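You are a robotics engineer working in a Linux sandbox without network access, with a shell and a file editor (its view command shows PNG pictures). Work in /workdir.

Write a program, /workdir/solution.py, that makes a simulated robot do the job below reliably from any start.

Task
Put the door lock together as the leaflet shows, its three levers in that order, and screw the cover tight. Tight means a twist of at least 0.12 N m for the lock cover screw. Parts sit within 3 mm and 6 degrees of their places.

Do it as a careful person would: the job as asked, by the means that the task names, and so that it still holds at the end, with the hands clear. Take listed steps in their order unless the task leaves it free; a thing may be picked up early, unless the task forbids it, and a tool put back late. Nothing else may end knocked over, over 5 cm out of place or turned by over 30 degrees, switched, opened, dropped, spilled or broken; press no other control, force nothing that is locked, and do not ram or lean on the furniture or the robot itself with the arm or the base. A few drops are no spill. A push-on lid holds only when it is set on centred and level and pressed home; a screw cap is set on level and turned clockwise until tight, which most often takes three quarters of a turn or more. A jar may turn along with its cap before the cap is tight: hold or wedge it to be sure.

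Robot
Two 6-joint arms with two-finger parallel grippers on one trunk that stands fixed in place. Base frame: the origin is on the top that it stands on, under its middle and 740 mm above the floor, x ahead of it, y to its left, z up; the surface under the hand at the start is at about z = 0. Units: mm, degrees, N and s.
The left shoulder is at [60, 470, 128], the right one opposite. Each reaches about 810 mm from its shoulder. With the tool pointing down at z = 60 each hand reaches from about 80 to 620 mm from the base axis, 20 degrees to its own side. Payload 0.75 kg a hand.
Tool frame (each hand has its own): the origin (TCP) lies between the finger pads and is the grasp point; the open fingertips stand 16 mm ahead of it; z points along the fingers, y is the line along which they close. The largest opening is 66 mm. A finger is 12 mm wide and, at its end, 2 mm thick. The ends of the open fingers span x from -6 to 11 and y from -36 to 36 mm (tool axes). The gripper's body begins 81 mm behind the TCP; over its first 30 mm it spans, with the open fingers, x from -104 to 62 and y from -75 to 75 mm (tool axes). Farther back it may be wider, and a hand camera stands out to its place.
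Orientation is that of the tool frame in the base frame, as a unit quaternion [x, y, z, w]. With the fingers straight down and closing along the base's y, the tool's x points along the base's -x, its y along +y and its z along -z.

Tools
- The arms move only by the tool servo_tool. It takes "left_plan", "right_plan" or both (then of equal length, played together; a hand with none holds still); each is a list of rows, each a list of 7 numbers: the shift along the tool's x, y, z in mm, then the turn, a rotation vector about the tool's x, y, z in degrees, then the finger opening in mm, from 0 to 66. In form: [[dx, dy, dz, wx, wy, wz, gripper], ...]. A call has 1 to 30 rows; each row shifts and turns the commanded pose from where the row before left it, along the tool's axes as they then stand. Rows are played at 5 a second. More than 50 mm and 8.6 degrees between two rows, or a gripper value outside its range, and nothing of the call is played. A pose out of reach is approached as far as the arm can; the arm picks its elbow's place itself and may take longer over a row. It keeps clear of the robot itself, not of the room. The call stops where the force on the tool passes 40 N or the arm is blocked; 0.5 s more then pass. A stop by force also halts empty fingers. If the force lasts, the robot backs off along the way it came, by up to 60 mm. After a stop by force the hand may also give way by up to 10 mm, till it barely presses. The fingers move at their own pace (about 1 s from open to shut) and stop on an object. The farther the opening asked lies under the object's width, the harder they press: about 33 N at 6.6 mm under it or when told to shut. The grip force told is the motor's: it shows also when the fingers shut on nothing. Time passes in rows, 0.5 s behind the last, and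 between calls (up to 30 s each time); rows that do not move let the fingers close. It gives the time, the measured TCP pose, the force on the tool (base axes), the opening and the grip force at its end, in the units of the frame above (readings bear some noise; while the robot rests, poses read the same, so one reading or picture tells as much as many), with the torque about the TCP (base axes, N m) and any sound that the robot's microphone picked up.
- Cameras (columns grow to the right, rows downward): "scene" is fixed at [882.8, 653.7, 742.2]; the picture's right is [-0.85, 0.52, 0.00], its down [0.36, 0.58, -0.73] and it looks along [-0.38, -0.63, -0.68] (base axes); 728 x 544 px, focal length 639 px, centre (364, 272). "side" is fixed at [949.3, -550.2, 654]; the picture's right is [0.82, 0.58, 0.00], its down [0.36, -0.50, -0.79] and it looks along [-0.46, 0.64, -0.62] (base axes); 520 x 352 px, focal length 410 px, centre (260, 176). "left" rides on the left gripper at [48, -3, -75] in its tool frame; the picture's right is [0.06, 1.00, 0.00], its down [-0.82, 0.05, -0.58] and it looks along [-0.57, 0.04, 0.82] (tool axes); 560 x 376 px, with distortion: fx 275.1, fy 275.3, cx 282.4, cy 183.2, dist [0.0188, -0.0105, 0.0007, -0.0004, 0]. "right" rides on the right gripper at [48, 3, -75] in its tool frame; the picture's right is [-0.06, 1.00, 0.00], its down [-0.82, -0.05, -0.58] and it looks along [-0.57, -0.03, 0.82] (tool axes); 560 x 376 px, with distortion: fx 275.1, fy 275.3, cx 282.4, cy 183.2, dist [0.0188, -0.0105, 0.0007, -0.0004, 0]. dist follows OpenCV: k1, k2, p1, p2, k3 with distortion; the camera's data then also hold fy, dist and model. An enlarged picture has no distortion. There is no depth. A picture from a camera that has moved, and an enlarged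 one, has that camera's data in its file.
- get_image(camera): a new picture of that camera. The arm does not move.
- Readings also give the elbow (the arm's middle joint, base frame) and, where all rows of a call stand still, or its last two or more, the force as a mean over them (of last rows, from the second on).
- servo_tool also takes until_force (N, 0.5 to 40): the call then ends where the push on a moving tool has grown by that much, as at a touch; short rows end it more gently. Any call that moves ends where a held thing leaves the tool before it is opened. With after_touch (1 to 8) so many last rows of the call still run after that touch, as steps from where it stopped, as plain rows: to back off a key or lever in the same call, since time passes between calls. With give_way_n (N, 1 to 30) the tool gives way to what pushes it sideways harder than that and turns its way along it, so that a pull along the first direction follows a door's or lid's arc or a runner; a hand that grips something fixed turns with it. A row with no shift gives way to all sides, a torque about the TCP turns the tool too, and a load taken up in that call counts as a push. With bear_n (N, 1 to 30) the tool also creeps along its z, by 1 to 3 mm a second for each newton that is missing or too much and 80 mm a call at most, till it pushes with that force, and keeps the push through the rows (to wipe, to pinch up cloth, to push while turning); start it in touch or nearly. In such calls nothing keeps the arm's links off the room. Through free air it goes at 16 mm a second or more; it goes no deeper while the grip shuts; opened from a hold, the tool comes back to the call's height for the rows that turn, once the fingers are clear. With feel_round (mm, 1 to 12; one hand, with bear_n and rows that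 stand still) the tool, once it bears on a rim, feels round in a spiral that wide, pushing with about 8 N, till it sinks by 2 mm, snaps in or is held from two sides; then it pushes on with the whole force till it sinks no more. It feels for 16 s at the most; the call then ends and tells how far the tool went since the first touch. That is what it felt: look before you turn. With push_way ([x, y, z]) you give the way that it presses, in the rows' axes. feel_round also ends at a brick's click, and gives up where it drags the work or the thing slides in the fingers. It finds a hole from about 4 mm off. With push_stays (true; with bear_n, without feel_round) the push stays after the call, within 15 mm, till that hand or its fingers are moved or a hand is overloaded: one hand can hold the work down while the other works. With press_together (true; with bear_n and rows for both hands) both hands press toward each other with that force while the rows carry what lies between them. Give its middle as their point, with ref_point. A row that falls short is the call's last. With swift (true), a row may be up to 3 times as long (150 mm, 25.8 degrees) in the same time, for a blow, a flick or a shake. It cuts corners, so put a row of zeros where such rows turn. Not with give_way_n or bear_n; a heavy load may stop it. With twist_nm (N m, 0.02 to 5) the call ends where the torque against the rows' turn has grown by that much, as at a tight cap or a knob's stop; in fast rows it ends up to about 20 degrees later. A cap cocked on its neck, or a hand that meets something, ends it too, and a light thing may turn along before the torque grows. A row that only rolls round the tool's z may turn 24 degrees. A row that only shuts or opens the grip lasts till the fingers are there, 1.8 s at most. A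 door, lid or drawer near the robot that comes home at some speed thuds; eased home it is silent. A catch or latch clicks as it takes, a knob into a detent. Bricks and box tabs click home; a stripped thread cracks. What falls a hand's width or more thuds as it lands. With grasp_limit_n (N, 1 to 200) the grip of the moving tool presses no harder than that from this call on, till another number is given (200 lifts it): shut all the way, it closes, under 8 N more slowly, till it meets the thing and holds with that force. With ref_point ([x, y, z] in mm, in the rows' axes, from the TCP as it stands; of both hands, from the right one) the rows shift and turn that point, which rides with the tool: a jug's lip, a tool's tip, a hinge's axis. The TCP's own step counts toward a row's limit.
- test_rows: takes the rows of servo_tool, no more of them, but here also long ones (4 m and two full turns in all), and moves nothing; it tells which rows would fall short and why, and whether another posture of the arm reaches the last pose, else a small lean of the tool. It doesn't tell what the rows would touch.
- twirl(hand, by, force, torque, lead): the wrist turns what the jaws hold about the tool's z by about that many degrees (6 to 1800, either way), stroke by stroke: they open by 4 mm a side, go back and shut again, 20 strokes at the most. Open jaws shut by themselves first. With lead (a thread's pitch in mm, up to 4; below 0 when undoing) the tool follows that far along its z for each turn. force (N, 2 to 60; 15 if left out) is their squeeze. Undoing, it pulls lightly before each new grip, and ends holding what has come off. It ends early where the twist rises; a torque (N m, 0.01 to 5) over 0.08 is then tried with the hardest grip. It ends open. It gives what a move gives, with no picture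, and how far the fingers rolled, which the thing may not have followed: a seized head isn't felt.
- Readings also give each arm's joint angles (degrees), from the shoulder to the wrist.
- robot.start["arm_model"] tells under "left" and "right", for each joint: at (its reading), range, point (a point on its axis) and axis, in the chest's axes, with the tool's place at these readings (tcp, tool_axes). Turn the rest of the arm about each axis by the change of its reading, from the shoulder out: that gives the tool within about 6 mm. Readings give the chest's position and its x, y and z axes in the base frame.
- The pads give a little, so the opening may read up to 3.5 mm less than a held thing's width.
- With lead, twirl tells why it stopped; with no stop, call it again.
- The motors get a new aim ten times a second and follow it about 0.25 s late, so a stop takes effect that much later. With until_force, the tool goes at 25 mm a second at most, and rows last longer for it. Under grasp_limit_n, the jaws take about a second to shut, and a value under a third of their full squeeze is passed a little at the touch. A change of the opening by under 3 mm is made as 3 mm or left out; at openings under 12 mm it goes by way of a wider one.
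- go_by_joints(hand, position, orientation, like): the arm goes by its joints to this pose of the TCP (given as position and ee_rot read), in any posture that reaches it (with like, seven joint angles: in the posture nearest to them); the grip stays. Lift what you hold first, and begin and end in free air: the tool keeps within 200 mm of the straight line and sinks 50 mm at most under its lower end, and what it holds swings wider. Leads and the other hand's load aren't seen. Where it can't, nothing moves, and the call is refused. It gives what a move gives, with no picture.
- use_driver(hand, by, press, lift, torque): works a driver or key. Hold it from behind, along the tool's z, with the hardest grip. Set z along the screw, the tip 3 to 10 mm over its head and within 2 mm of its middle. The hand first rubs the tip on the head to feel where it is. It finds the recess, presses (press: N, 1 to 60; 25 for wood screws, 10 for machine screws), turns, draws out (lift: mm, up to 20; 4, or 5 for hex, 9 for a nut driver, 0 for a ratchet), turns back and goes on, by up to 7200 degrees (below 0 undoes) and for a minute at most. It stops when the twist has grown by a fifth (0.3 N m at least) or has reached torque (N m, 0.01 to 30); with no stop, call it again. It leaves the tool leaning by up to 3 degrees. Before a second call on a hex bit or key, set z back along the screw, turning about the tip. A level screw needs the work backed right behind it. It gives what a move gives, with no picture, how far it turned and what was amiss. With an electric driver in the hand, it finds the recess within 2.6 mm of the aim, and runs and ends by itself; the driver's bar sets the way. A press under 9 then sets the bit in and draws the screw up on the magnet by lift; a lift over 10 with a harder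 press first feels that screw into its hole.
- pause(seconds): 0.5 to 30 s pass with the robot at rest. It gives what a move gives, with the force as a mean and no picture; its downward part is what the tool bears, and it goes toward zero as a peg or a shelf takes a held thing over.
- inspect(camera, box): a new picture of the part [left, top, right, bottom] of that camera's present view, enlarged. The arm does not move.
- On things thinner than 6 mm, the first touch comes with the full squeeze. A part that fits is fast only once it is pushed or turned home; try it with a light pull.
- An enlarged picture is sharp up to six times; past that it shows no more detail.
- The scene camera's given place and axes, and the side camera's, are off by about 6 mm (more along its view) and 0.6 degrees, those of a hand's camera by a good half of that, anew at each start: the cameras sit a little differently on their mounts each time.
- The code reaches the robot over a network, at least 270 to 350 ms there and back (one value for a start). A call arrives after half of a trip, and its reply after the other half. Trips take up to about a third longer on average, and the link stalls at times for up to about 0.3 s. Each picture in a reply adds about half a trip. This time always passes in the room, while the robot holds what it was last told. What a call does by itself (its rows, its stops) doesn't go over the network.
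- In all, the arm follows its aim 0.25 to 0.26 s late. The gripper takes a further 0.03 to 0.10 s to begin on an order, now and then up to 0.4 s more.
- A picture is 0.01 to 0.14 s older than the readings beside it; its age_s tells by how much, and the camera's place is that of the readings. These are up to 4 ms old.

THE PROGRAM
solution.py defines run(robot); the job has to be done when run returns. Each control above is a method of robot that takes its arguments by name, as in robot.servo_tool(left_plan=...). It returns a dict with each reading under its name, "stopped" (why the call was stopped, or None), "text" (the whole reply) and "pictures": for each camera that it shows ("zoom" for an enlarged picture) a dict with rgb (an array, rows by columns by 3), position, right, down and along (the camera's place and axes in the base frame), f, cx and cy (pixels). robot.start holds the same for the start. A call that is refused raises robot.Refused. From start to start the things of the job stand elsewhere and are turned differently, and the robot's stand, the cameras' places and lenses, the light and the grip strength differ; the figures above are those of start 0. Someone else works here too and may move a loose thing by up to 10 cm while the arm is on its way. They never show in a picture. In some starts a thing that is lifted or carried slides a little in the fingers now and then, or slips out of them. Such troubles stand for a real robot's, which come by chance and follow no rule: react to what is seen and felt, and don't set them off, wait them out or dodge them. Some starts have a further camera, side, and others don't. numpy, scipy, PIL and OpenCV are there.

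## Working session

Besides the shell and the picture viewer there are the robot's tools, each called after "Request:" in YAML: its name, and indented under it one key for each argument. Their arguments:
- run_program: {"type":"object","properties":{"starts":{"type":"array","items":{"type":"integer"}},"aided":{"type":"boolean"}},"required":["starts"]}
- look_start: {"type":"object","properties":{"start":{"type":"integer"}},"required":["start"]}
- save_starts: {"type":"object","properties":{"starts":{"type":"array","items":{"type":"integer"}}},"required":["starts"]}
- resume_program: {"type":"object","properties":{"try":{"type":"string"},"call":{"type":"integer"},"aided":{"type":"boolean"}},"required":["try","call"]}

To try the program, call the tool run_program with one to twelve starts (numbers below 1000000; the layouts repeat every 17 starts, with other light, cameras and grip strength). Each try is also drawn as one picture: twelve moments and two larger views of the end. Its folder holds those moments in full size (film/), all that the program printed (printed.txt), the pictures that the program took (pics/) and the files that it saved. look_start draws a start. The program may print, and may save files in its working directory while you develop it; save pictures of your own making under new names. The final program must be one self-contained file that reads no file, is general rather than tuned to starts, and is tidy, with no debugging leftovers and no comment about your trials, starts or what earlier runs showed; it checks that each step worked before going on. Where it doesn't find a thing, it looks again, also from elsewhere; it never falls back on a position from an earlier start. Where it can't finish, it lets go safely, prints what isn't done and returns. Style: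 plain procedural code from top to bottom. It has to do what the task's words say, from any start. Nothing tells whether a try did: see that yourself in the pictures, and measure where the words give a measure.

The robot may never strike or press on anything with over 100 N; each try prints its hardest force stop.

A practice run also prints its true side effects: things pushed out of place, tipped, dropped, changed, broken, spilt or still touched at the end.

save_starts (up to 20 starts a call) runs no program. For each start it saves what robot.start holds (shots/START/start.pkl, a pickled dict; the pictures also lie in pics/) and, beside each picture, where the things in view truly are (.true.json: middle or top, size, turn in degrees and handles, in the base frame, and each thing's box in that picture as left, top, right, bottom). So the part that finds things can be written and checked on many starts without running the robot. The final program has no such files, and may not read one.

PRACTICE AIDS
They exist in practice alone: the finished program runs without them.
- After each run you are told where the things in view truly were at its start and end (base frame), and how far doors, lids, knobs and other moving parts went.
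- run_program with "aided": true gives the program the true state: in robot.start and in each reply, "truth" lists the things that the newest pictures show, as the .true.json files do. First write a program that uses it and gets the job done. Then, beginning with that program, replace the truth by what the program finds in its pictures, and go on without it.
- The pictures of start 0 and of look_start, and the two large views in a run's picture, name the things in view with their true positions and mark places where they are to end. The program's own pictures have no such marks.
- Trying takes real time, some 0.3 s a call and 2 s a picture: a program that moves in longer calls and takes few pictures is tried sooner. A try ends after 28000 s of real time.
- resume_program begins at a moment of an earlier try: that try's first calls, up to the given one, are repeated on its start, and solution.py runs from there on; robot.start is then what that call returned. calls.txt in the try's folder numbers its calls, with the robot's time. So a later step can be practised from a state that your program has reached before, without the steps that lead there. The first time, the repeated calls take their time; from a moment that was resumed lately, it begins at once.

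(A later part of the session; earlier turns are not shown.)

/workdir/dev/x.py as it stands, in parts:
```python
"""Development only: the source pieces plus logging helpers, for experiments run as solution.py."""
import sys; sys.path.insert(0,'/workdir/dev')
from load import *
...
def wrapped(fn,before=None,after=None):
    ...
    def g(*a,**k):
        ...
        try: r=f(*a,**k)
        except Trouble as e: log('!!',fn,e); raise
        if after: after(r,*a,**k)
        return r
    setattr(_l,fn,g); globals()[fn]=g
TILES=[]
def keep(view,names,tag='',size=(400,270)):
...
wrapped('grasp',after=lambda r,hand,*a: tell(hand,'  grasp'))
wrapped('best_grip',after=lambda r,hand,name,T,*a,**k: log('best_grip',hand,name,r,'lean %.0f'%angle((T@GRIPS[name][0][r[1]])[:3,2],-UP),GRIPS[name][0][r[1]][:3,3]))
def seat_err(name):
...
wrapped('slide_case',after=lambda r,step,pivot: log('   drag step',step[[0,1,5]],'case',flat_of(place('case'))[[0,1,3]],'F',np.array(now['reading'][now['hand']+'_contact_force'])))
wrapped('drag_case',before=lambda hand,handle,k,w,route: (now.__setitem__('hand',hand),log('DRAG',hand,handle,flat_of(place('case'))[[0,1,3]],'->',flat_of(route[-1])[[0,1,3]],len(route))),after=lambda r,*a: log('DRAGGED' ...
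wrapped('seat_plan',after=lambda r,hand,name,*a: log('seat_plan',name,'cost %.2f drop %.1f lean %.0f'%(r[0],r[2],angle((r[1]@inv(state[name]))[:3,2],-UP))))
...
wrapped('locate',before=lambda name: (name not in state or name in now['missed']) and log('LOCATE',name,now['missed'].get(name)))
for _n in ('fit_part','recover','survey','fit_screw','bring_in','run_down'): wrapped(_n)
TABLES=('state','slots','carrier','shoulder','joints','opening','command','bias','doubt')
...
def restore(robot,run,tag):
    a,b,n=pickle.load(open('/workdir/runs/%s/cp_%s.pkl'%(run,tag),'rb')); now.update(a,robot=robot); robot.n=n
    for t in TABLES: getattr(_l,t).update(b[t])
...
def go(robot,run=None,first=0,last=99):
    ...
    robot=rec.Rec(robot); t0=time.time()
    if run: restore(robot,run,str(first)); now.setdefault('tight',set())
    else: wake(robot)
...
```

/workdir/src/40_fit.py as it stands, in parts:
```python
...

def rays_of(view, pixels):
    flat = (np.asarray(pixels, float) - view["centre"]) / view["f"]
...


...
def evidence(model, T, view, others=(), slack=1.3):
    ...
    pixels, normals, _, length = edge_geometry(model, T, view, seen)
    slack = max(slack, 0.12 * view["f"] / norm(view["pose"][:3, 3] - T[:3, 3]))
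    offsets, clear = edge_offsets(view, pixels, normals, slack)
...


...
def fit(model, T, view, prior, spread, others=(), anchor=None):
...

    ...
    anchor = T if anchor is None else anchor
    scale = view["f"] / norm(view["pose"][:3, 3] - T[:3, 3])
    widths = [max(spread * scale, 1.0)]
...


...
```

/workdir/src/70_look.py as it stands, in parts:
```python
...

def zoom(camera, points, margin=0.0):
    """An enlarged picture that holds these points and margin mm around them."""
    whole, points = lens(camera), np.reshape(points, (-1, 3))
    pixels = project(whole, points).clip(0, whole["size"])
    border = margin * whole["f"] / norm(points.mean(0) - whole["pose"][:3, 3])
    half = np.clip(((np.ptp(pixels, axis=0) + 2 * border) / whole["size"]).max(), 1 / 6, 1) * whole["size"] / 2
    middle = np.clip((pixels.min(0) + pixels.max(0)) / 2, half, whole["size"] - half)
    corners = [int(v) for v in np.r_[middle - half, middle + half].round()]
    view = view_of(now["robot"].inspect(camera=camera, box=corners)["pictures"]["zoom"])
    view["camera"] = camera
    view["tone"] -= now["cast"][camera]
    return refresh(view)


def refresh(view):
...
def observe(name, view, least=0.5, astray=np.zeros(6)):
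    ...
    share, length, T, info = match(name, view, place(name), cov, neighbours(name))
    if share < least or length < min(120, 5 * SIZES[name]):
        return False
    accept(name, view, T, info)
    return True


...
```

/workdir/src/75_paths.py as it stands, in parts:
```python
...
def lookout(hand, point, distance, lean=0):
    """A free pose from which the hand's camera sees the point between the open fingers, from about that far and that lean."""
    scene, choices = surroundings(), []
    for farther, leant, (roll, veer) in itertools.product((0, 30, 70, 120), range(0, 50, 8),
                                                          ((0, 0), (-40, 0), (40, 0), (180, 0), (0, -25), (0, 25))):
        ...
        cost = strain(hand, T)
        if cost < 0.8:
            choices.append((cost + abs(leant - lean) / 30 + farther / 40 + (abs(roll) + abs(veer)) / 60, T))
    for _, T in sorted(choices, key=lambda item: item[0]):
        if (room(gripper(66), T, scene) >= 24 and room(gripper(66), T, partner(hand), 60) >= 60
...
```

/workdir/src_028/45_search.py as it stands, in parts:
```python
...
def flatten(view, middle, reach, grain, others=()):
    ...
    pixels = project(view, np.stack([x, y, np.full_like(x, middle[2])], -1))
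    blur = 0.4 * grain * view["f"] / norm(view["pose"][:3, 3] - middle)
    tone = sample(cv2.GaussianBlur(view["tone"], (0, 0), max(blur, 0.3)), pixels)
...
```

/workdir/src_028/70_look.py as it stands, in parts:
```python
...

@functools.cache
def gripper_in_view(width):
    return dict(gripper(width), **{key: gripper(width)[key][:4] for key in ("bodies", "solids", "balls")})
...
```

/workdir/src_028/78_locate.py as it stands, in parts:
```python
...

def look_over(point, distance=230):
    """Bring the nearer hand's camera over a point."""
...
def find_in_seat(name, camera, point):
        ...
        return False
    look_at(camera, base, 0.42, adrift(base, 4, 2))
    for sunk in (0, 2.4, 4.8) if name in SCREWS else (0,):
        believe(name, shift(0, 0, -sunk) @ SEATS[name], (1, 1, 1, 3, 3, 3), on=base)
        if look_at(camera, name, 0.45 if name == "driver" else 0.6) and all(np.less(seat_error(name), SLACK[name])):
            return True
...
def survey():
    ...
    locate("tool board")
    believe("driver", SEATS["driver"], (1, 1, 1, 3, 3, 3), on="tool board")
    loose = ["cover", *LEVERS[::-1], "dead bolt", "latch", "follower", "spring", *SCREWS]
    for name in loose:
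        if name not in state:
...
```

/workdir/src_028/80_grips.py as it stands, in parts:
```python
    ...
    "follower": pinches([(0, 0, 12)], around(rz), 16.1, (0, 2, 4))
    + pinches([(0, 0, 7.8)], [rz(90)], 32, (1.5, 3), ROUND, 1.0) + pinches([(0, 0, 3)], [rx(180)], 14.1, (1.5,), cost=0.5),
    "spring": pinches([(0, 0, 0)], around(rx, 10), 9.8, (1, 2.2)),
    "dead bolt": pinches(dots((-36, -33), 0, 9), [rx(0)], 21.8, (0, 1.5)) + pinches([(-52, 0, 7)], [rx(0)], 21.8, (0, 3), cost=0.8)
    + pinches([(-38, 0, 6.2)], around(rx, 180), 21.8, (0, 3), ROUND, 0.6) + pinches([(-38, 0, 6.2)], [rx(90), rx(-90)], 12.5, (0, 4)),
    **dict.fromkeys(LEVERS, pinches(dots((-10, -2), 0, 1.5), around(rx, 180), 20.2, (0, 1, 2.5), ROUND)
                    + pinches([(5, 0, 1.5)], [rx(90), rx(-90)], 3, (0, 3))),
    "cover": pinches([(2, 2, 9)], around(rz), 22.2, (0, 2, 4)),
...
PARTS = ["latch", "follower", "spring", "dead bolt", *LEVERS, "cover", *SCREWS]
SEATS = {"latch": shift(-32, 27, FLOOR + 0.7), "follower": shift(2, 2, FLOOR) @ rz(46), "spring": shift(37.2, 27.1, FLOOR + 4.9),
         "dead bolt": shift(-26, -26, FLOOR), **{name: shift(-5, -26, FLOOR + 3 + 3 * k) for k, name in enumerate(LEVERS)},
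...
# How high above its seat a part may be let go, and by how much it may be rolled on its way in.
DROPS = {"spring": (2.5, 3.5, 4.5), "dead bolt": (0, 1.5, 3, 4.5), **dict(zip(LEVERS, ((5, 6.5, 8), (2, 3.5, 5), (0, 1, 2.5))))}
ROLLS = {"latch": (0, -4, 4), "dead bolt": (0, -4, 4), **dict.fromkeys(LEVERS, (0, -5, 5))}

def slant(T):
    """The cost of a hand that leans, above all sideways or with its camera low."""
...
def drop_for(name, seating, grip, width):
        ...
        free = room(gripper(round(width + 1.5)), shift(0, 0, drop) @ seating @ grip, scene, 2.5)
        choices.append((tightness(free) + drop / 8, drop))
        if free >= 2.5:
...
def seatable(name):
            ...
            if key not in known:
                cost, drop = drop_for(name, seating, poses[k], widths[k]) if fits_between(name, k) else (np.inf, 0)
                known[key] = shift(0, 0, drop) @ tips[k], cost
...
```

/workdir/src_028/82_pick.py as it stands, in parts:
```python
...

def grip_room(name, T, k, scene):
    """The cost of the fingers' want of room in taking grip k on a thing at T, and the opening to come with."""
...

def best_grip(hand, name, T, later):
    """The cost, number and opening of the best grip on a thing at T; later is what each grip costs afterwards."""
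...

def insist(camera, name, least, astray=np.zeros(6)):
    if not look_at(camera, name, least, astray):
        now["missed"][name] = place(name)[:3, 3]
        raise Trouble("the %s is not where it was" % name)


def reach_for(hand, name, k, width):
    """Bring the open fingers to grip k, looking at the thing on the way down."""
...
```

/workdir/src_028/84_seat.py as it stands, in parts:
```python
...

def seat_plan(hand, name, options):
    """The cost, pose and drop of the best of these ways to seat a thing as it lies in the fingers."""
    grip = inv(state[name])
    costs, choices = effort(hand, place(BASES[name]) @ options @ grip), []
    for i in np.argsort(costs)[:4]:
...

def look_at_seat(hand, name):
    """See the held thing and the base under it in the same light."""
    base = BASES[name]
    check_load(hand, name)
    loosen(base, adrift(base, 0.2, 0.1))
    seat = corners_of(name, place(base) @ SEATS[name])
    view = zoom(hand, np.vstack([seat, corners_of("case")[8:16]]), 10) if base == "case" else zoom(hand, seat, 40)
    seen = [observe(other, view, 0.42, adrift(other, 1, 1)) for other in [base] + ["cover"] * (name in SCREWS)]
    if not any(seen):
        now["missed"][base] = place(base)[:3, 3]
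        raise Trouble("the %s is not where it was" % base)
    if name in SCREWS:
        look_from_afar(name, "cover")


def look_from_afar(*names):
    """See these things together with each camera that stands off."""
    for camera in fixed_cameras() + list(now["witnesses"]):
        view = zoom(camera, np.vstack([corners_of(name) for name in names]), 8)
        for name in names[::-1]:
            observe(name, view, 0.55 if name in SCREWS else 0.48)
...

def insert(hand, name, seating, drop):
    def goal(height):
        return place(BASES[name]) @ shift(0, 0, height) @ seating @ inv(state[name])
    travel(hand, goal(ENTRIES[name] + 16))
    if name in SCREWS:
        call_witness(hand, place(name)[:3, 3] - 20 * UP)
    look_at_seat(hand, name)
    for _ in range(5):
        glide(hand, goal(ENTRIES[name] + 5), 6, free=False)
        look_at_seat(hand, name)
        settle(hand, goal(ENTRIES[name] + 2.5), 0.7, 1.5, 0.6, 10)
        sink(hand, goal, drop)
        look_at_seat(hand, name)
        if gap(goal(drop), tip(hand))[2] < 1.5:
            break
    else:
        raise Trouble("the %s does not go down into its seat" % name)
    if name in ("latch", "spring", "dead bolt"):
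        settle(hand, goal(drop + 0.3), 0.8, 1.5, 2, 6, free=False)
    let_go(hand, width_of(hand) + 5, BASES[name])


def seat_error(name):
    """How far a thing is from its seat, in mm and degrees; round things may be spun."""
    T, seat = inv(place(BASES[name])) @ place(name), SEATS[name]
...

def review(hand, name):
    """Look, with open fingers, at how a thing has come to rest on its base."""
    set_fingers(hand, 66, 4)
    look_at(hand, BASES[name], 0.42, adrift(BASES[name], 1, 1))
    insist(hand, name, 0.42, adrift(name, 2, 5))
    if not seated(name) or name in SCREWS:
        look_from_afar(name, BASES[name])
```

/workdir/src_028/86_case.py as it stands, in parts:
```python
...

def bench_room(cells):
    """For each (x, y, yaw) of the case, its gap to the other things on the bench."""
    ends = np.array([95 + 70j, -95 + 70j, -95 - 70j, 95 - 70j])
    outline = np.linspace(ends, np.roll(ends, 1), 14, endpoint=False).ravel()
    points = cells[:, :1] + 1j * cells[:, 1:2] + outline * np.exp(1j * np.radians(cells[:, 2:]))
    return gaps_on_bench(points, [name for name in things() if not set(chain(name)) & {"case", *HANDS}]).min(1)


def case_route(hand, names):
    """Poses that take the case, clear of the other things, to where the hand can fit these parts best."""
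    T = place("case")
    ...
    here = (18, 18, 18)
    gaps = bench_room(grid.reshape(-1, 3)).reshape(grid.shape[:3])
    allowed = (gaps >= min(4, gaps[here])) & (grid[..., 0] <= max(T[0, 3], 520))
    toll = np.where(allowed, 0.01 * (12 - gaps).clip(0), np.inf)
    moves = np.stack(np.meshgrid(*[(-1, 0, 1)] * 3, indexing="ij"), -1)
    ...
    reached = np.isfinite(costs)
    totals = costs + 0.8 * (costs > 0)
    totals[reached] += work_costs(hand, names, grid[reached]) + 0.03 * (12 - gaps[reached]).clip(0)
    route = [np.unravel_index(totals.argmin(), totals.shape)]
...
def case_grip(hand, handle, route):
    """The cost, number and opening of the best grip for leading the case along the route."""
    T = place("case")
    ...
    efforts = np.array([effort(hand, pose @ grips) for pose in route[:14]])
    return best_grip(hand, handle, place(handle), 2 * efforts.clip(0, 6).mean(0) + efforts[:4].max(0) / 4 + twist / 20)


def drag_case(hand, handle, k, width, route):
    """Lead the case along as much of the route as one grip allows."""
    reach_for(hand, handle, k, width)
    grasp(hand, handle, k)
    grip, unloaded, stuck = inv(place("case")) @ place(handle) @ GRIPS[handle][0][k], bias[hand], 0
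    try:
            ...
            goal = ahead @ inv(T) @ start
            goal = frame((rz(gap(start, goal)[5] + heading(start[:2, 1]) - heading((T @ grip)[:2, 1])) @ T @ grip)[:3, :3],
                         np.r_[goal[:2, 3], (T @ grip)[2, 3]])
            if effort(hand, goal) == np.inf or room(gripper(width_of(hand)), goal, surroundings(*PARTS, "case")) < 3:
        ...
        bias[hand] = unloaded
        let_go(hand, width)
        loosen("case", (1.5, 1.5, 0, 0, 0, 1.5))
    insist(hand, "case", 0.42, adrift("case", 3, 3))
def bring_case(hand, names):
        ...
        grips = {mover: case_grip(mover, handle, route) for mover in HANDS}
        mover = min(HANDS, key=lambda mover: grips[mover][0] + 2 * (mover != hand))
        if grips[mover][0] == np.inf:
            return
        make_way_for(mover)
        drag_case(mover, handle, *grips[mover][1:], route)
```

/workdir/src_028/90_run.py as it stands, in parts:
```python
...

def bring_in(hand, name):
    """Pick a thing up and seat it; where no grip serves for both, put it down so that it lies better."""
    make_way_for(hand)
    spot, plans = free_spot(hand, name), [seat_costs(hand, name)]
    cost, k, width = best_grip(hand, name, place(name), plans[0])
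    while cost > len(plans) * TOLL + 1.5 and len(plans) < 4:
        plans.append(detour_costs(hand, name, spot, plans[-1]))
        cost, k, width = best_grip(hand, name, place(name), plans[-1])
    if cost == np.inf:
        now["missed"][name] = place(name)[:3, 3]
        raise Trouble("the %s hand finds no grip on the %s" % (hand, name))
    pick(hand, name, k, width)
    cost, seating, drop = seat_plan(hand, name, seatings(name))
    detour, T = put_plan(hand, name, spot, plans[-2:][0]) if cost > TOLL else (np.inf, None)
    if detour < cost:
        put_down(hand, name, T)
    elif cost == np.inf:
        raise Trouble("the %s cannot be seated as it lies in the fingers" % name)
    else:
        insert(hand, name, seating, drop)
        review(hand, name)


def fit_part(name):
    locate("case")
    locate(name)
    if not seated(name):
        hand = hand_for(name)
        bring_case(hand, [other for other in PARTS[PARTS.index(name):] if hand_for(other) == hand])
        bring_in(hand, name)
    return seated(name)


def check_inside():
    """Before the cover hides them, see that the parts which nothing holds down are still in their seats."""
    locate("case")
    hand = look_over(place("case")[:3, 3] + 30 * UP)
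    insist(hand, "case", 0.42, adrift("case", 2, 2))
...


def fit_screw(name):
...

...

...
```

```bash
cd /workdir && cat > /tmp/e2.py <<'EOF'
import sys; sys.path.insert(0,'/workdir/dev')
from ed import *
sub('src/75_paths.py','''    scene, choices = surroundings(), []
    for farther''','''    scene, choices, other = surroundings(), [], inv(tip(other_hand(hand)))
    marks = apply(other, point + dots(0, 0, 1) * [[0], [10], [20]])
    for farther''')
sub('src/75_paths.py','''        if cost < 0.8:
            choices.append((cost + abs(leant - lean) / 30 + farther / 40 + (abs(roll) + abs(veer)) / 60, T))''',
'''        if cost < 0.8:
            cost += 3 * hidden(silhouette(20, False), marks, (other @ T @ state[hand + " camera"])[:3, 3], 3).mean()
            choices.append((cost + abs(leant - lean) / 30 + farther / 40 + (abs(roll) + abs(veer)) / 60, T))''')
# --- locate
fn('src/78_locate.py','look_over','''
def look_over(point, distance=230, lean=0, hand=None):
    """Bring a hand's camera, the nearer one's if none is named, over a point."""
    hand = hand or nearer_hand(point)
    make_way_for(hand)
    travel(hand, lookout(hand, point, distance, lean), None if load_of(hand) else 66)
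    return hand


def look_at_furniture(camera, point, reach):
    """See anew the boards and the case, which slide easily, where they come within reach of a point."""
    for name in FURNITURE[:3]:
        if name in state and depth_in(MODELS[name]["solids"][:1], apply(inv(place(name)), (*point[:2], 5))) > -reach:
            look_at(camera, name, LIKELY[name], adrift(name, 4, 2))
''')
sub('src/78_locate.py','''        if look_at(camera, name, 0.45 if name == "driver" else 0.6) and all(np.less(seat_error(name), SLACK[name])):''',
'''        if look_at(camera, name, 0.45 if name == "driver" else 0.6) and judge(name):''')
sub('src/78_locate.py','''    look_at(camera, base, 0.42, adrift(base, 4, 2))
''','')
sub('src/78_locate.py','''        return False
    return find_in_seat(name, hand, point)''','''        return False
    if name not in FURNITURE:
        look_at_furniture(hand, point, 60)
    return find_in_seat(name, hand, point)''')
sub('src/78_locate.py','''    believe("driver", SEATS["driver"], (1, 1, 1, 3, 3, 3), on="tool board")
''','''    believe("driver", SEATS["driver"], (1, 1, 1, 3, 3, 3), on="tool board")
    now["home"].add("driver")
''')
# --- grips
sub('src/80_grips.py','''    + pinches([(0, 0, 7.8)], [rz(90)], 32, (1.5, 3), ROUND, 1.0) + pinches([(0, 0, 3)], [rx(180)], 14.1, (1.5,), cost=0.5),''',
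'''    + pinches([(0, 0, 7.8)], [rz(90)], 32, (1.5, 3), ROUND, 1.0) + pinches([(0, 0, 3)], [rx(180)], 14.1, (1.5,), cost=0.5)
    + pinches([(0, 0, 10.9)], [T @ ry(a) @ shift(-4.5, 0, 0) for T in around(rz) for a in (45, 55, 65, 80)], 16.1, (0.5,), [0], 1.0),''')
sub('src/80_grips.py','''pinches(dots((-10, -2), 0, 1.5), around(rx, 180), 20.2, (0, 1, 2.5), ROUND)
                    + pinches''','''pinches(dots((-10, -2), 0, 1.5), around(rx, 180), 20.2, (2.5, 3.5), ROUND)
                    + pinches(dots((-10, -2), 0, 1.5), around(rx, 180), 20.2, (0.2, 1.1), ROUND, 1.5)
                    + pinches''')
sub('src/80_grips.py','"latch": shift(-32, 27, FLOOR + 0.7)','"latch": shift(-32.4, 27, FLOOR + 0.7)')
sub('src/80_grips.py','@ rz(46), "spring": shift(37.2, 27.1, FLOOR + 4.9)','@ rz(45.5), "spring": shift(36.9, 27.1, FLOOR + 4.9)')
sub('src/80_grips.py','(2, 3.5, 5), (0, 1, 2.5))','(2, 3.5, 5), (0, 1.5, 2.5, 3.5, 4.5))')
sub('src/80_grips.py','''def slant(T):''','''def rough_grips(name):
    """Level pinches across a thing just as it lies, for when none of its proper grips can be had."""
    T, rows = place(name), []
    skin, middle = apply(T, MODELS[name]["skin"]), apply(T, GRIPS[name][0][:, :3, 3].mean(0))
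    for yaw, aside, height in itertools.product(range(0, 180, 15), (0, -3, 3), (0.8, 3)):
        base = shift(*middle[:2], skin[:, 2].min() + height) @ rz(yaw) @ shift(aside, 0, 0)
        x, y, z = apply(inv(base), skin).T
        across = y[(np.abs(x) < 7) & (z > 0)]
        if len(across) and np.ptp(across) < 45:
            spins = [inv(T) @ base @ shift(0, (across.min() + across.max()) / 2, 0) @ ry(lean) @ shift(0, 0, abs(lean) / 12)
                     for lean in (0, -15, 15, -30, 30)]
            rows += pinches([(0, 0, 0)], spins, np.ptp(across), (0,), [0], np.ptp(across) / 4 + abs(aside) / 4 + height / 4)
    return tuple(map(np.array, zip(*rows)))


def slant(T):''')
fn('src/80_grips.py','tightness','''
def tightness(free, wanted=2.5):
    return np.inf if free < 0.1 else max(wanted - free, 0) ** 2 / 4
''')
sub('src/80_grips.py','if fits_between(name, k) else (np.inf, 0)','if fits_between(name, poses[k], widths[k]) else (np.inf, 0)')
block('src/80_grips.py','@functools.cache\ndef fits_between',None,'''def fits_between(name, pose, width):
    """Whether the fingers touch the thing only where they are meant to."""
    return name == "spring" or apart(fingers(round(width + 1, 1)), pose, MODELS[name], np.eye(4), 1) > 0
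''')
# --- pick
fn('src/82_pick.py','grip_room','''
def grip_room(name, pose, width, scene):
    """The cost of the fingers' want of room in taking this grip on a thing, and the opening to come with."""
    T, choices = place(name) @ pose, []
    free = room(gripper(round(width)), T, scene, 2.5) if fits_between(name, pose, width) else 0
    for spare, cost in ((15, 0), (9, 0.4), (5, 1.2)) if free > 0.1 else ():
        model, beside = gripper(round(width + spare)), 4
        for mm in (4, 9, 18, 35):
            beside = room(model, backed(T, mm), scene + [(MODELS[name], place(name), radius_of(name))], beside)
        under = room(model, T, scene, free)
        choices.append((tightness(under) / 2 + tightness(beside, 4) + cost, round(width + spare)))
        if beside == 4 and under >= free - 0.2:
            break
    return min(choices, default=(np.inf, 66))
''')
fn('src/82_pick.py','best_grip','''
def best_grip(hand, name, grips, later):
    """The best of these grips on a thing, with its cost; later is what each grip costs afterwards."""
    poses, widths, extra = grips
    costs, scene, best = extra + later + effort(hand, place(name) @ poses), surroundings(name), dict(cost=np.inf)
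    for k in np.argsort(costs):
        if costs[k] >= best["cost"]:
            break
        cost, width = grip_room(name, poses[k], widths[k], scene)
        if costs[k] + cost < best["cost"] and arm_room(hand, readings_for(hand, place(name) @ poses[k])) > 0:
            best = dict(cost=costs[k] + cost, pose=poses[k], width=widths[k], least=widths[k] - 4.5, opening=width)
    return best
''')
sub('src/82_pick.py','''        now["missed"][name] = place(name)[:3, 3]
        raise Trouble("the %s is not where it was" % name)''','''        miss(whole(name), "is not where it was")''')
sub('src/82_pick.py','''def insist(''','''def miss(name, why):
    now["missed"][name] = place(name)[:3, 3]
    raise Trouble("the %s %s" % (name, why))


def insist(''')
fn('src/82_pick.py','reach_for','''
def reach_for(hand, name, grip):
    """Bring the open fingers to a grip, looking at the thing on the way down."""
    def pose():
        return place(name) @ grip["pose"]
    planned, model = pose(), gripper(grip["opening"])
    travel(hand, backed(planned, 45), 66)
    insist(hand, name, 0.5, adrift(name, 3, 4))
    if not near(planned, pose(), 30, 12) or room(model, backed(pose(), 4), surroundings(name), 1) < 0:
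        raise Trouble("the %s lies otherwise than it seemed" % name)
    glide(hand, backed(pose(), 16), 15, width=grip["opening"])
    settle(hand, backed(pose(), 14), 2.5, 4, 2)
    insist(hand, name, 0.42, adrift(name, 1.5, 2))
    glide(hand, backed(pose(), 3), 6)
    under = apply(pose(), model["corners"])[:, 2].min() - corners_of(name)[:, 2].min() + lift_of(name)
    if name in LEVERS + SCREWS and abs(lift_of(name)) < 3 and under < 2.5:
        # A thin thing is taken with the fingertips resting on what it lies on.
        settle(hand, shift(0, 0, 2.5 - under) @ pose(), 1, 1, 1.2, 12)
        glide(hand, shift(0, 0, -1.5 - under) @ pose(), 2, free=False)
    else:
        settle(hand, pose(), 1.2, 0.7, 1.2, 12)
''')
fn('src/82_pick.py','grasp','''
def grasp(hand, name, grip):
    """Shut the fingers on the thing."""
    if not grip["least"] < set_fingers(hand, 0, 3) < grip["width"] + 2.5:
        loosen(whole(name), adrift(whole(name), 3, 8))
        raise Trouble("the fingers did not get hold of the %s" % name)
''')
fn('src/82_pick.py','pick','''
def pick(hand, name, grip):
    reach_for(hand, name, grip)
    now["home"].discard(name)
    now["fumbles"][name] = now["fumbles"].get(name, 0) + 1
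    grasp(hand, name, grip)
    axis = place(name)[:3, 2]
    way = 55 * axis if name == "driver" and axis[2] > 0.9 else 35 * UP
    hand_over(name, hand)
    loosen(name, (0.8, 1.2, 0.8, 2, 2, 3))
    glide(hand, shift(*way) @ tip(hand), 8, free=False)
    check_load(hand, name)
    now["fumbles"][name] = 0
''')
# --- seat
block('src/84_seat.py','SLACK = ','\n\n\ndef seat_plan','''SLACK = {**dict.fromkeys(PARTS, (2.4, 5)), "spring": (2.8, 6), "cover": (2, 1.6), **dict.fromkeys(SCREWS, (2.5, 12)),
         "driver": (8, 14)}
LANDED = 2.6    # a thing that stops less than this above its goal has arrived''')
fn('src/84_seat.py','look_at_seat','''
def look_at_seat(hand, name):
    """See the held thing and the base under it in the same light."""
    base = BASES[name]
    seat = corners_of(name, place(base) @ SEATS[name])
    check_load(hand, name)
    loosen(base, adrift(base, 0.2, 0.1))
    if name == "cover":
        seen = look_from_afar(name, base)
    else:
        view = zoom(hand, np.vstack([seat, corners_of("case")[8:16]]), 10) if base == "case" else zoom(hand, seat, 40)
        seen = observe(base, view, 0.42, adrift(base, 1, 1))
    if not seen:
        miss(base, "is not where it was")
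    if name in SCREWS:
        look_from_afar(name, "cover")
        view = zoom(hand, np.vstack([seat, corners_of(name)]), 5)
        observe(name, view, 0.45)
        observe("cover", view, 0.55, adrift(base, 1, 0))
''')
fn('src/84_seat.py','look_from_afar','''
def look_from_afar(name, base):
    """See a thing together with its base by each camera that stands off. Tells whether any shows the base."""
    seen = False
    for camera in fixed_cameras() + list(now["witnesses"]):
        view = zoom(camera, np.vstack([corners_of(name), corners_of(base)]), 8)
        seen |= observe(base, view, 0.48, adrift(whole(base), 1, 0.5))
        observe(name, view, 0.55 if name in SCREWS else 0.48)
    return seen
''')
fn('src/84_seat.py','sink','''
def sink(hand, goal, beyond):
    """Lower the hand to goal and this far beyond in short steps, bearing lightly and steering where it catches."""
    push, caught, left = np.zeros(2), 0, gap(goal, tip(hand))[2]
    while left > 0.7 - beyond and caught < (2 if left < LANDED else 5):
        play(hand, [readings_for(hand, shift(*push, max(left - 3.5 - min(caught, 1), -0.3 - beyond)) @ goal)], free=False)
        off = gap(goal, tip(hand))
        push, caught = (push / 2, 0) if left - off[2] > 0.8 else ((push - 0.7 * off[:2]).clip(-4, 4), caught + 1)
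        left = off[2]
''')
fn('src/84_seat.py','insert','''
def insert(hand, name, seating, drop):
    """Lower the held thing into its seat and let it go. Where it catches, look again and try a little aside."""
    def goal(height, aside=0j):
        return place(BASES[name]) @ shift(aside.real, aside.imag, height) @ seating @ inv(state[name])
    travel(hand, goal(ENTRIES[name] + 16))
    if name in SCREWS + ["cover"]:
        call_witness(hand, place(name)[:3, 3] - 20 * UP)
    look_at_seat(hand, name)
    # The latch goes in with its tail clear of the guides, and is then drawn back to leave the spring room.
    for aside in 0.9 * (name == "latch") + np.r_[0, 0, 1.6 * np.exp(2.5j * np.arange(5))]:
        glide(hand, goal(ENTRIES[name] + 5), 6, free=False)
        look_at_seat(hand, name)
        settle(hand, goal(ENTRIES[name] + 2.5, aside), 0.7, 1.5, 0.6, 10)
        sink(hand, goal(drop, aside), 0 if name in LEVERS else 1.5)
        look_at_seat(hand, name)
        if gap(goal(drop), tip(hand))[2] < LANDED:
            break
    else:
        raise Trouble("the %s does not go down into its seat" % name)
    if name in ("latch", "spring", "dead bolt"):
        settle(hand, goal(drop + gap(goal(drop), tip(hand))[2] + 0.2), 0.7, 1.5, 2, 6, free=False)
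    let_go(hand, width_of(hand) + 5, BASES[name])
''')
fn('src/84_seat.py','seated','''
def judge(name):
    """Note whether a thing that has just been seen is in its seat; the cover is then one with the case."""
    now["home"].discard(name)
    if all(np.less(seat_error(name), SLACK[name])):
        now["home"].add(name)
        hand_over(name, BASES[name])
        if name == "cover":
            believe(name, SEATS[name], (0.2, 0.2, 0.1, 0.05, 0.05, 0.2), on="case")
    return name in now["home"]


def seated(name):
    return name in now["home"] and name not in now["missed"]
''')
fn('src/84_seat.py','review','''
def review(hand, name):
    """Look, with open fingers, at how a thing has come to rest on its base."""
    set_fingers(hand, 66, 4)
    if name == "cover":
        look_from_afar(name, "case")
        look_over(place(name)[:3, 3], 280, 25, hand)
    look_at(hand, BASES[name], 0.42, adrift(BASES[name], 1, 1))
    insist(hand, name, 0.42, adrift(name, 2, 5))
    if name in SCREWS or not judge(name):
        look_from_afar(name, BASES[name])
        judge(name)
''')
# --- case
fn('src/86_case.py','bench_room','''
def bench_room(cells):
    """For each (x, y, yaw) of the case, its gap to the other things on the bench, and how far it crowds them."""
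    ends = np.array([95 + 70j, -95 + 70j, -95 - 70j, 95 - 70j])
    outline = np.linspace(ends, np.roll(ends, 1), 14, endpoint=False).ravel()
    points = cells[:, :1] + 1j * cells[:, 1:2] + outline * np.exp(1j * np.radians(cells[:, 2:]))
    others = {name for name in things() if not set(chain(name)) & {"case", *HANDS}}
    boards, leaflet, loose = (gaps_on_bench(points, others & set(group)).min(1) for group in (FURNITURE[1:3], ["leaflet"], SEATS))
    return np.min([boards, leaflet, loose], axis=0), np.max([16 - boards, 24 - leaflet, 30 - loose, 0 * loose], axis=0)
''')
sub('src/86_case.py','''    gaps = bench_room(grid.reshape(-1, 3)).reshape(grid.shape[:3])
    allowed = (gaps >= min(4, gaps[here])) & (grid[..., 0] <= max(T[0, 3], 520))
    toll = np.where(allowed, 0.01 * (12 - gaps).clip(0), np.inf)''','''    gaps, crowding = (table.reshape(grid.shape[:3]) for table in bench_room(grid.reshape(-1, 3)))
    allowed = (gaps >= min(4, gaps[here])) & (grid[..., 0] <= max(T[0, 3], 520))
    toll = np.where(allowed, crowding ** 2 / 1200, np.inf)''')
sub('src/86_case.py','''    totals = costs + 0.8 * (costs > 0)
    totals[reached] += work_costs(hand, names, grid[reached]) + 0.03 * (12 - gaps[reached]).clip(0)''',
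'''    totals = costs + 1.3 * (costs > 0)
    totals[reached] += work_costs(hand, names, grid[reached]) + (crowding[reached] - crowding[here]).clip(0) ** 2 / 120''')
sub('src/86_case.py','"""The cost, number and opening of the best grip for leading','"""The best grip for leading')
sub('src/86_case.py','return best_grip(hand, handle, place(handle), 2 *','return best_grip(hand, handle, GRIPS[handle], 2 *')
sub('src/86_case.py','''def drag_case(hand, handle, k, width, route):''','''def drag_case(hand, handle, grip, route):''')
sub('src/86_case.py','''    reach_for(hand, handle, k, width)
    grasp(hand, handle, k)
    grip, unloaded, stuck = inv(place("case")) @ place(handle) @ GRIPS[handle][0][k], bias[hand], 0''',
'''    reach_for(hand, handle, grip)
    grasp(hand, handle, grip)
    hold, unloaded, stuck = inv(place("case")) @ place(handle) @ grip["pose"], bias[hand], 0''')
sub('src/86_case.py','''heading((T @ grip)[:2, 1])) @ T @ grip)[:3, :3],
                         np.r_[goal[:2, 3], (T @ grip)[2, 3]])''','''heading((T @ hold)[:2, 1])) @ T @ hold)[:3, :3],
                         np.r_[goal[:2, 3], (T @ hold)[2, 3]])''')
sub('src/86_case.py','        let_go(hand, width)\n','        let_go(hand, grip["opening"])\n')
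sub('src/86_case.py','''grips[mover][0] + 2 * (mover != hand))
        if grips[mover][0] == np.inf:
            return
        make_way_for(mover)
        drag_case(mover, handle, *grips[mover][1:], route)''','''grips[mover]["cost"] + 2 * (mover != hand))
        if grips[mover]["cost"] == np.inf:
            return
        make_way_for(mover)
        drag_case(mover, handle, grips[mover], route)
        for camera in fixed_cameras():
            look_at_furniture(camera, place("case")[:3, 3], 140)''')
# --- run
fn('src/90_run.py','bring_in','''
def bring_in(hand, name):
    """Pick a thing up and seat it; where no grip serves for both, put it down so that it lies better."""
    look_over(place(name)[:3, 3], hand=hand)
    look_at_furniture(hand, place(name)[:3, 3], 40)
    insist(hand, name, 0.45, adrift(name, 3, 4))
    if judge(name):
        return
    spot, plans = free_spot(hand, name), [seat_costs(hand, name)]
    grip = best_grip(hand, name, GRIPS[name], plans[0])
    while grip["cost"] > len(plans) * TOLL + 1.5 and len(plans) < 4:
        plans.append(detour_costs(hand, name, spot, plans[-1]))
        grip = best_grip(hand, name, GRIPS[name], plans[-1])
    if grip["cost"] == np.inf or now["fumbles"].get(name, 0) % 3 == 2:
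        rough = dict(best_grip(hand, name, rough_grips(name), 0), least=0.8)
        grip = rough if rough["cost"] < np.inf else grip
    if grip["cost"] == np.inf:
        miss(name, "offers the %s hand no grip" % hand)
    pick(hand, name, grip)
    cost, seating, drop = seat_plan(hand, name, seatings(name))
    detour, T = put_plan(hand, name, spot, plans[-2:][0]) if cost > TOLL else (np.inf, None)
    if detour < cost:
        put_down(hand, name, T)
    elif cost == np.inf:
        raise Trouble("the %s cannot be seated as it lies in the fingers" % name)
    else:
        insert(hand, name, seating, drop)
        review(hand, name)
''')
fn('src/90_run.py','fit_part','''
def fit_part(name):
    locate("case")
    locate(name)
    if not seated(name):
        hand = hand_for(name)
        bring_case(hand, [other for other in PARTS[PARTS.index(name):] if hand_for(other) == hand])
        if name != "cover" or over("case", place(name)[:3, 3]) or check_inside():
            bring_in(hand, name)
    return seated(name)
''')
fn('src/90_run.py','check_inside','''
def check_inside():
    """Before the cover hides them, see that the parts which nothing holds down are still in their seats."""
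    doubtful = [name for name in ("latch", "follower", "spring", LEVERS[-1]) if seated(name)]
    for distance, lean in ((230, 0), (170, 32)):
        if doubtful:
            hand = look_over(place("case")[:3, 3] + 30 * UP, distance, lean)
            insist(hand, "case", 0.42, adrift("case", 2, 2))
            doubtful = [name for name in doubtful if not (look_at(hand, name, 0.42, adrift(name, 1, 3)) and judge(name))]
    now["missed"].update({name: place(name)[:3, 3] for name in doubtful})
    return all(map(fit_part, PARTS[:7]))
''')
sub('src/90_run.py','''    cost, k, width = best_grip(hand, "driver", place("driver"), FROM_BEHIND)
    if cost == np.inf:
        raise Trouble("the %s hand finds no grip on the driver" % hand)
    pick(hand, "driver", k, width)''','''    grip = best_grip(hand, "driver", GRIPS["driver"], FROM_BEHIND)
    if grip["cost"] == np.inf:
        miss("driver", "offers the %s hand no grip" % hand)
    pick(hand, "driver", grip)''')
sub('src/90_run.py','''        if not load_of(hand) and tip(hand)[2, 3] < 90:''','''        if not load_of(hand) and room(gripper(width_of(hand)), tip(hand), surroundings()) < 15:''')
sub('src/90_run.py','tries=10):','tries=14):')
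sub('src/90_run.py','except (Trouble, now["robot"].Refused) as trouble:','except Exception as trouble:')
sub('src/90_run.py','''*[("fitting the " + name, fit_part, name) for name in PARTS[:7]],
         ("checking the parts in the case", check_inside), ("fitting the cover", fit_part, "cover"),
''','''*[("fitting the " + name, fit_part, name) for name in PARTS[:8]],
''')
# --- dev
sub('dev/x.py','''        except Trouble as e: log('!!',fn,e); raise
''','''        except Trouble as e: log('!!',fn,e); raise
        except Exception as e:
            if not hasattr(e,'told'): e.told=1; log('!! CRASH',fn,traceback.format_exc()[-900:])
            raise
''')
sub('dev/x.py','''wrapped('best_grip',after=lambda r,hand,name,T,*a,**k: log('best_grip',hand,name,r,'lean %.0f'%angle((T@GRIPS[name][0][r[1]])[:3,2],-UP),GRIPS[name][0][r[1]][:3,3]))''',
'''wrapped('best_grip',after=lambda r,hand,name,G,*a,**k: log('best_grip',hand,name,'ROUGH'*(G is not GRIPS[name]),float(r['cost']),*(('w',r['width'],r['opening'],'lean %.0f'%angle((place(name)@r['pose'])[:3,2],-UP),r['pose'][:3,3]) if 'pose' in r else ())))''')
sub('dev/x.py','before=lambda hand,handle,k,w,route:','before=lambda hand,handle,k,route:')
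sub('dev/x.py',"'bring_in','run_down')","'bring_in','run_down','tighten_screws','stow_driver','withdraw')")
sub('dev/x.py',"if run: restore(robot,run,str(first)); now.setdefault('tight',set())","if run: restore(robot,run,str(first))")
sub('dev/x.py',"now.update(a,robot=robot);","now.update({'home':set(),'fumbles':{},**a},robot=robot);")
EOF
python /tmp/e2.py && python -c "
import sys; sys.path.insert(0,'dev')
import x" && grep -n "miss = \|miss\[" src/*.py; grep -n "whole\b" src/70_look.py
```

```text
src/60_arm.py:126:        miss = gap(tip(hand), T)
src/60_arm.py:128:        if norm(miss[:2]) < across * ease and abs(miss[2]) < height * ease and norm(miss[3:]) < degrees * ease:
9:    """The camera's whole view, as believed, without a picture."""
15:    whole, points = lens(camera), np.reshape(points, (-1, 3))
16:    pixels = project(whole, points).clip(0, whole["size"])
17:    border = margin * whole["f"] / norm(points.mean(0) - whole["pose"][:3, 3])
18:    half = np.clip(((np.ptp(pixels, axis=0) + 2 * border) / whole["size"]).max(), 1 / 6, 1) * whole["size"] / 2
19:    middle = np.clip((pixels.min(0) + pixels.max(0)) / 2, half, whole["size"] - half)
50:def whole(name):
84:        loosen(whole(name), adrift(whole(name), norm(step[:3]) + 0.3, norm(step[3:]) + 0.3))
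```

```bash
cd /workdir && cat > /tmp/e3.py <<'EOF'
import sys,re; sys.path.insert(0,'/workdir/dev')
from ed import *
fn('src/70_look.py','zoom','''
def zoom(camera, points, margin=0.0):
    """An enlarged picture that holds these points and margin mm around them."""
    full, points = lens(camera), np.reshape(points, (-1, 3))
    pixels = project(full, points).clip(0, full["size"])
    border = margin * scale_at(full, points.mean(0))
    half = np.clip(((np.ptp(pixels, axis=0) + 2 * border) / full["size"]).max(), 1 / 6, 1) * full["size"] / 2
    middle = np.clip((pixels.min(0) + pixels.max(0)) / 2, half, full["size"] - half)
    corners = [int(v) for v in np.r_[middle - half, middle + half].round()]
    view = view_of(now["robot"].inspect(camera=camera, box=corners)["pictures"]["zoom"])
    view["camera"] = camera
    view["tone"] -= now["cast"][camera]
    return refresh(view)
''')
sub('src/40_fit.py','''def rays_of(''','''def scale_at(view, point):
    """Pixels to the mm."""
    return view["f"] / norm(view["pose"][:3, 3] - point)


def rays_of(''')
sub('src/40_fit.py','0.12 * view["f"] / norm(view["pose"][:3, 3] - T[:3, 3]))','0.12 * scale_at(view, T[:3, 3]))')
sub('src/40_fit.py','scale = view["f"] / norm(view["pose"][:3, 3] - T[:3, 3])','scale = scale_at(view, T[:3, 3])')
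sub('src/45_search.py','0.4 * grain * view["f"] / norm(view["pose"][:3, 3] - middle)','0.4 * grain * scale_at(view, middle)')
sub('src/70_look.py','length < min(120, 5 * SIZES[name]):','length < max(min(120, 4 * SIZES[name]), min(20, 1.5 * SIZES[name]) * scale_at(view, T[:3, 3])):')
sub('src/60_arm.py','''        miss = gap(tip(hand), T)
''','''        off = gap(tip(hand), T)
''')
sub('src/60_arm.py','norm(miss[:2]) < across * ease and abs(miss[2]) < height * ease and norm(miss[3:])','norm(off[:2]) < across * ease and abs(off[2]) < height * ease and norm(off[3:])')
EOF
python /tmp/e3.py; cat > /tmp/t1.py <<'EOF'
import sys; sys.path.insert(0,'/workdir/dev')
import x; from x import *
import load as L
x.log=lambda *a: print(*[np.round(v,2) if isinstance(v,(float,np.ndarray)) else v for v in a])
class R: pass
def plan(run,tag,name,hand):
    restore(R(),run,tag); t=time.time()
    print('##',run,name,flat_of(place(name)),'lift %.1f'%lift_of(name))
    spot, plans = free_spot(hand, name), [seat_costs(hand, name)]
    g=best_grip(hand,name,GRIPS[name],plans[0])
    while g['cost']>len(plans)*TOLL+1.5 and len(plans)<4:
        plans.append(detour_costs(hand,name,spot,plans[-1])); g=best_grip(hand,name,GRIPS[name],plans[-1])
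    t1=time.time(); best_grip(hand,name,rough_grips(name),0); print('   t %.1f rough %.1f'%(t1-t,time.time()-t1))
plan('028_start4','2','follower','right')
plan('028_start13','2','follower','right')
plan('028_start0','2','follower','right')
for s in (0,3,13):
  for k,n in zip((5,6,7),LEVERS): plan('028_start%d'%s,str(k),n,'right')
for s in (2,3,5,13): plan('028_start%d'%s,'10','first screw','left')
EOF
python /tmp/t1.py 2>&1 | cut -c1-150
```

```text
## 028_start4 follower [ 502.94 -177.99    8.64   33.92   88.92] lift 0.0
best_grip right follower  inf
best_grip right follower  inf
best_grip right follower  inf
best_grip right follower  inf
best_grip right follower ROUGH 5.97 w 21.7 37 lean 0 [4.74 6.53 8.84]
   t 3.4 rough 0.9
## 028_start13 follower [ 631.77 -253.06   15.26   78.06  179.62] lift 0.0
best_grip right follower  inf
best_grip right follower  inf
best_grip right follower  11.88 w 32.0 47 lean 40 [ 0.    1.93 10.1 ]
best_grip right follower  11.88 w 32.0 47 lean 40 [ 0.    1.93 10.1 ]
best_grip right follower ROUGH 4.99 w 16.35 31 lean 15 [-0.26 -0.18 11.05]
   t 2.5 rough 0.1
## 028_start0 follower [ 408.5  -314.96    9.62   79.13    0.87] lift 0.6
best_grip right follower  0.03 w 16.1 31 lean 9 [-0.69  0.    8.06]
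best_grip right follower ROUGH 4.38 w 16.07 31 lean 0 [-0.15 -0.    0.7 ]
   t 0.0 rough 0.2
## 028_start0 brass lever [ 531.57 -269.02   17.96   90.11    1.64] lift 8.6
best_grip right brass lever  1.11 w 20.2 35 lean 2 [-2.  0. -2.]
best_grip right brass lever ROUGH 5.25 w 20.22 35 lean 0 [-5.22  0.07  0.43]
   t 2.7 rough 0.0
## 028_start0 blued lever [ 486.57 -269.28   18.11   89.97    2.17] lift 8.6
best_grip right blued lever  0.78 w 20.2 35 lean 2 [-2.  0. -2.]
best_grip right blued lever ROUGH 5.28 w 20.31 35 lean 0 [-5.23  0.05  0.29]
   t 2.9 rough 0.0
## 028_start0 copper lever [ 575.96 -269.43   17.96   89.99    2.07] lift 8.5
best_grip right copper lever  0.65 w 20.2 35 lean 2 [-2.  0. -2.]
best_grip right copper lever ROUGH 5.28 w 20.3 35 lean 0 [-5.22  0.04  0.33]
   t 5.1 rough 0.0
## 028_start3 brass lever [ 511.97 -321.6    16.95   83.38    0.53] lift 7.7
best_grip right brass lever  1.06 w 20.2 35 lean 1 [-2.  0. -2.]
best_grip right brass lever ROUGH 5.65 w 21.81 37 lean 0 [-5.21 -0.04  0.54]
   t 0.0 rough 0.0
## 028_start3 blued lever [ 467.43 -316.23   16.78   83.25    0.53] lift 7.6
best_grip right blued lever  0.69 w 20.2 35 lean 1 [-2.  0. -2.]
best_grip right blued lever ROUGH 5.66 w 21.84 37 lean 0 [-5.21 -0.    0.6 ]
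   t 0.0 rough 0.0
## 028_start3 copper lever [ 557.3  -326.98   16.76   83.27    0.41] lift 7.6
best_grip right copper lever  0.56 w 20.2 35 lean 0 [-10.   0.  -2.]
best_grip right copper lever ROUGH 5.66 w 21.84 37 lean 0 [-5.21 -0.01  0.6 ]
   t 0.0 rough 0.0
## 028_start13 brass lever [ 518.72 -304.35   17.06   81.1     0.37] lift 8.0
best_grip right brass lever  1.07 w 20.2 35 lean 0 [-2.  0. -2.]
best_grip right brass lever ROUGH 5.62 w 21.7 37 lean 0 [-5.21  0.03  0.58]
   t 0.0 rough 0.0
## 028_start13 blued lever [ 474.63 -297.22   16.89   81.03    0.62] lift 7.9
best_grip right blued lever  0.71 w 20.2 35 lean 1 [-2.  0. -2.]
best_grip right blued lever ROUGH 5.62 w 21.68 37 lean 0 [-5.21  0.05  0.59]
   t 0.0 rough 0.0
## 028_start13 copper lever [ 563.95 -310.86   16.94   81.03    0.55] lift 7.9
best_grip right copper lever  0.59 w 20.2 35 lean 1 [-2.  0. -2.]
best_grip right copper lever ROUGH 5.62 w 21.68 37 lean 0 [-5.21  0.04  0.58]
   t 0.0 rough 0.0
## 028_start2 first screw [450.82 314.7   12.61 106.87  75.67] lift 1.7
best_grip left first screw  2.52 w 9.0 24 lean 36 [-0.   -1.09 10.5 ]
best_grip left first screw ROUGH 2.46 w 9.05 24 lean 0 [-0.15 -3.52  9.19]
   t 4.2 rough 0.1
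## 028_start3 first screw [457.45 352.53  11.05 138.11  77.96] lift -0.3
best_grip left first screw  3.08 w 9.0 24 lean 30 [-0.   -0.52 11.33]
best_grip left first screw ROUGH 3.06 w 9.13 24 lean 15 [-0.03 -2.45  9.9 ]
   t 0.3 rough 0.2
## 028_start5 first screw [478.21 251.46   2.61  38.29  76.38] lift 0.6
best_grip left first screw  5.02 w 9.0 14 lean 28 [-0.   -0.52 11.33]
best_grip left first screw  5.02 w 9.0 14 lean 28 [-0.   -0.52 11.33]
best_grip left first screw ROUGH 3.76 w 12.57 28 lean 15 [-1.01 -2.24  9.21]
   t 12.1 rough 1.0
## 028_start13 first screw [401.64 303.21  10.85  62.73  75.6 ] lift -0.1
best_grip left first screw  2.97 w 9.0 24 lean 36 [-0.   -0.45 11.26]
best_grip left first screw ROUGH 3.07 w 9.09 24 lean 15 [-0.06 -2.44  9.8 ]
   t 0.4 rough 0.2
```

```bash
cd /workdir && cat > /tmp/t2.py <<'EOF'
exec(open('/tmp/t1.py').read().split("plan('028_start4'")[0])
restore(R(),'028_start4','2'); name,hand='follower','right'
T0=place(name); spot=free_spot(hand,name); print(spot[:3,3],T0.round(2))
plans=[seat_costs(hand,name)]
for i in range(3): plans.append(detour_costs(hand,name,spot,plans[-1]))
g=best_grip(hand,name,rough_grips(name),0)
for yaw in range(0,360,45):
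    state[name]=spot@rz(yaw)@on_bench(name,frame(T0[:3,:3]))
    print(yaw,end=' ')
    g2=best_grip(hand,name,GRIPS[name],plans[1])
state[name]=inv(g['pose']); carrier[name]=hand; now['reading']['right_gripper_width']=20
for p in plans[:3]: put_plan(hand,name,spot,p)
seat_plan(hand,name,seatings(name))
EOF
python /tmp/t2.py 2>&1 | cut -c1-150
```

```text
[ 420. -450.    0.] [[   0.74   -0.38   -0.55  502.94]
 [   0.5    -0.23    0.83 -177.99]
 [  -0.45   -0.89    0.02    8.64]
 [   0.      0.      0.      1.  ]]
best_grip right follower ROUGH 5.97 w 21.7 37 lean 0 [4.74 6.53 8.84]
0 best_grip right follower  6.8 w 16.1 31 lean 44 [ 1.77  3.06 13.73]
45 best_grip right follower  9.57 w 16.1 31 lean 44 [ 1.77  3.06 13.73]
90 best_grip right follower  6.8 w 16.1 31 lean 44 [ 1.77  3.06 13.73]
135 best_grip right follower  6.8 w 16.1 31 lean 44 [ 1.77  3.06 13.73]
180 best_grip right follower  6.8 w 16.1 31 lean 44 [ 1.77  3.06 13.73]
225 best_grip right follower  7.14 w 16.1 31 lean 44 [ 1.77  3.06 13.73]
270 best_grip right follower  10.1 w 16.1 31 lean 24 [ 1.18  2.04 14.77]
315 best_grip right follower  6.82 w 16.1 31 lean 44 [ 1.77  3.06 13.73]
put_plan follower cost inf False
put_plan follower cost 12.10 [ 414.63 -444.63   14.12 -135.     90.  ]
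put_plan follower cost 12.10 [ 414.63 -444.63   14.12 -135.     90.  ]
seat_plan follower cost inf drop 0.0 lean 89
```

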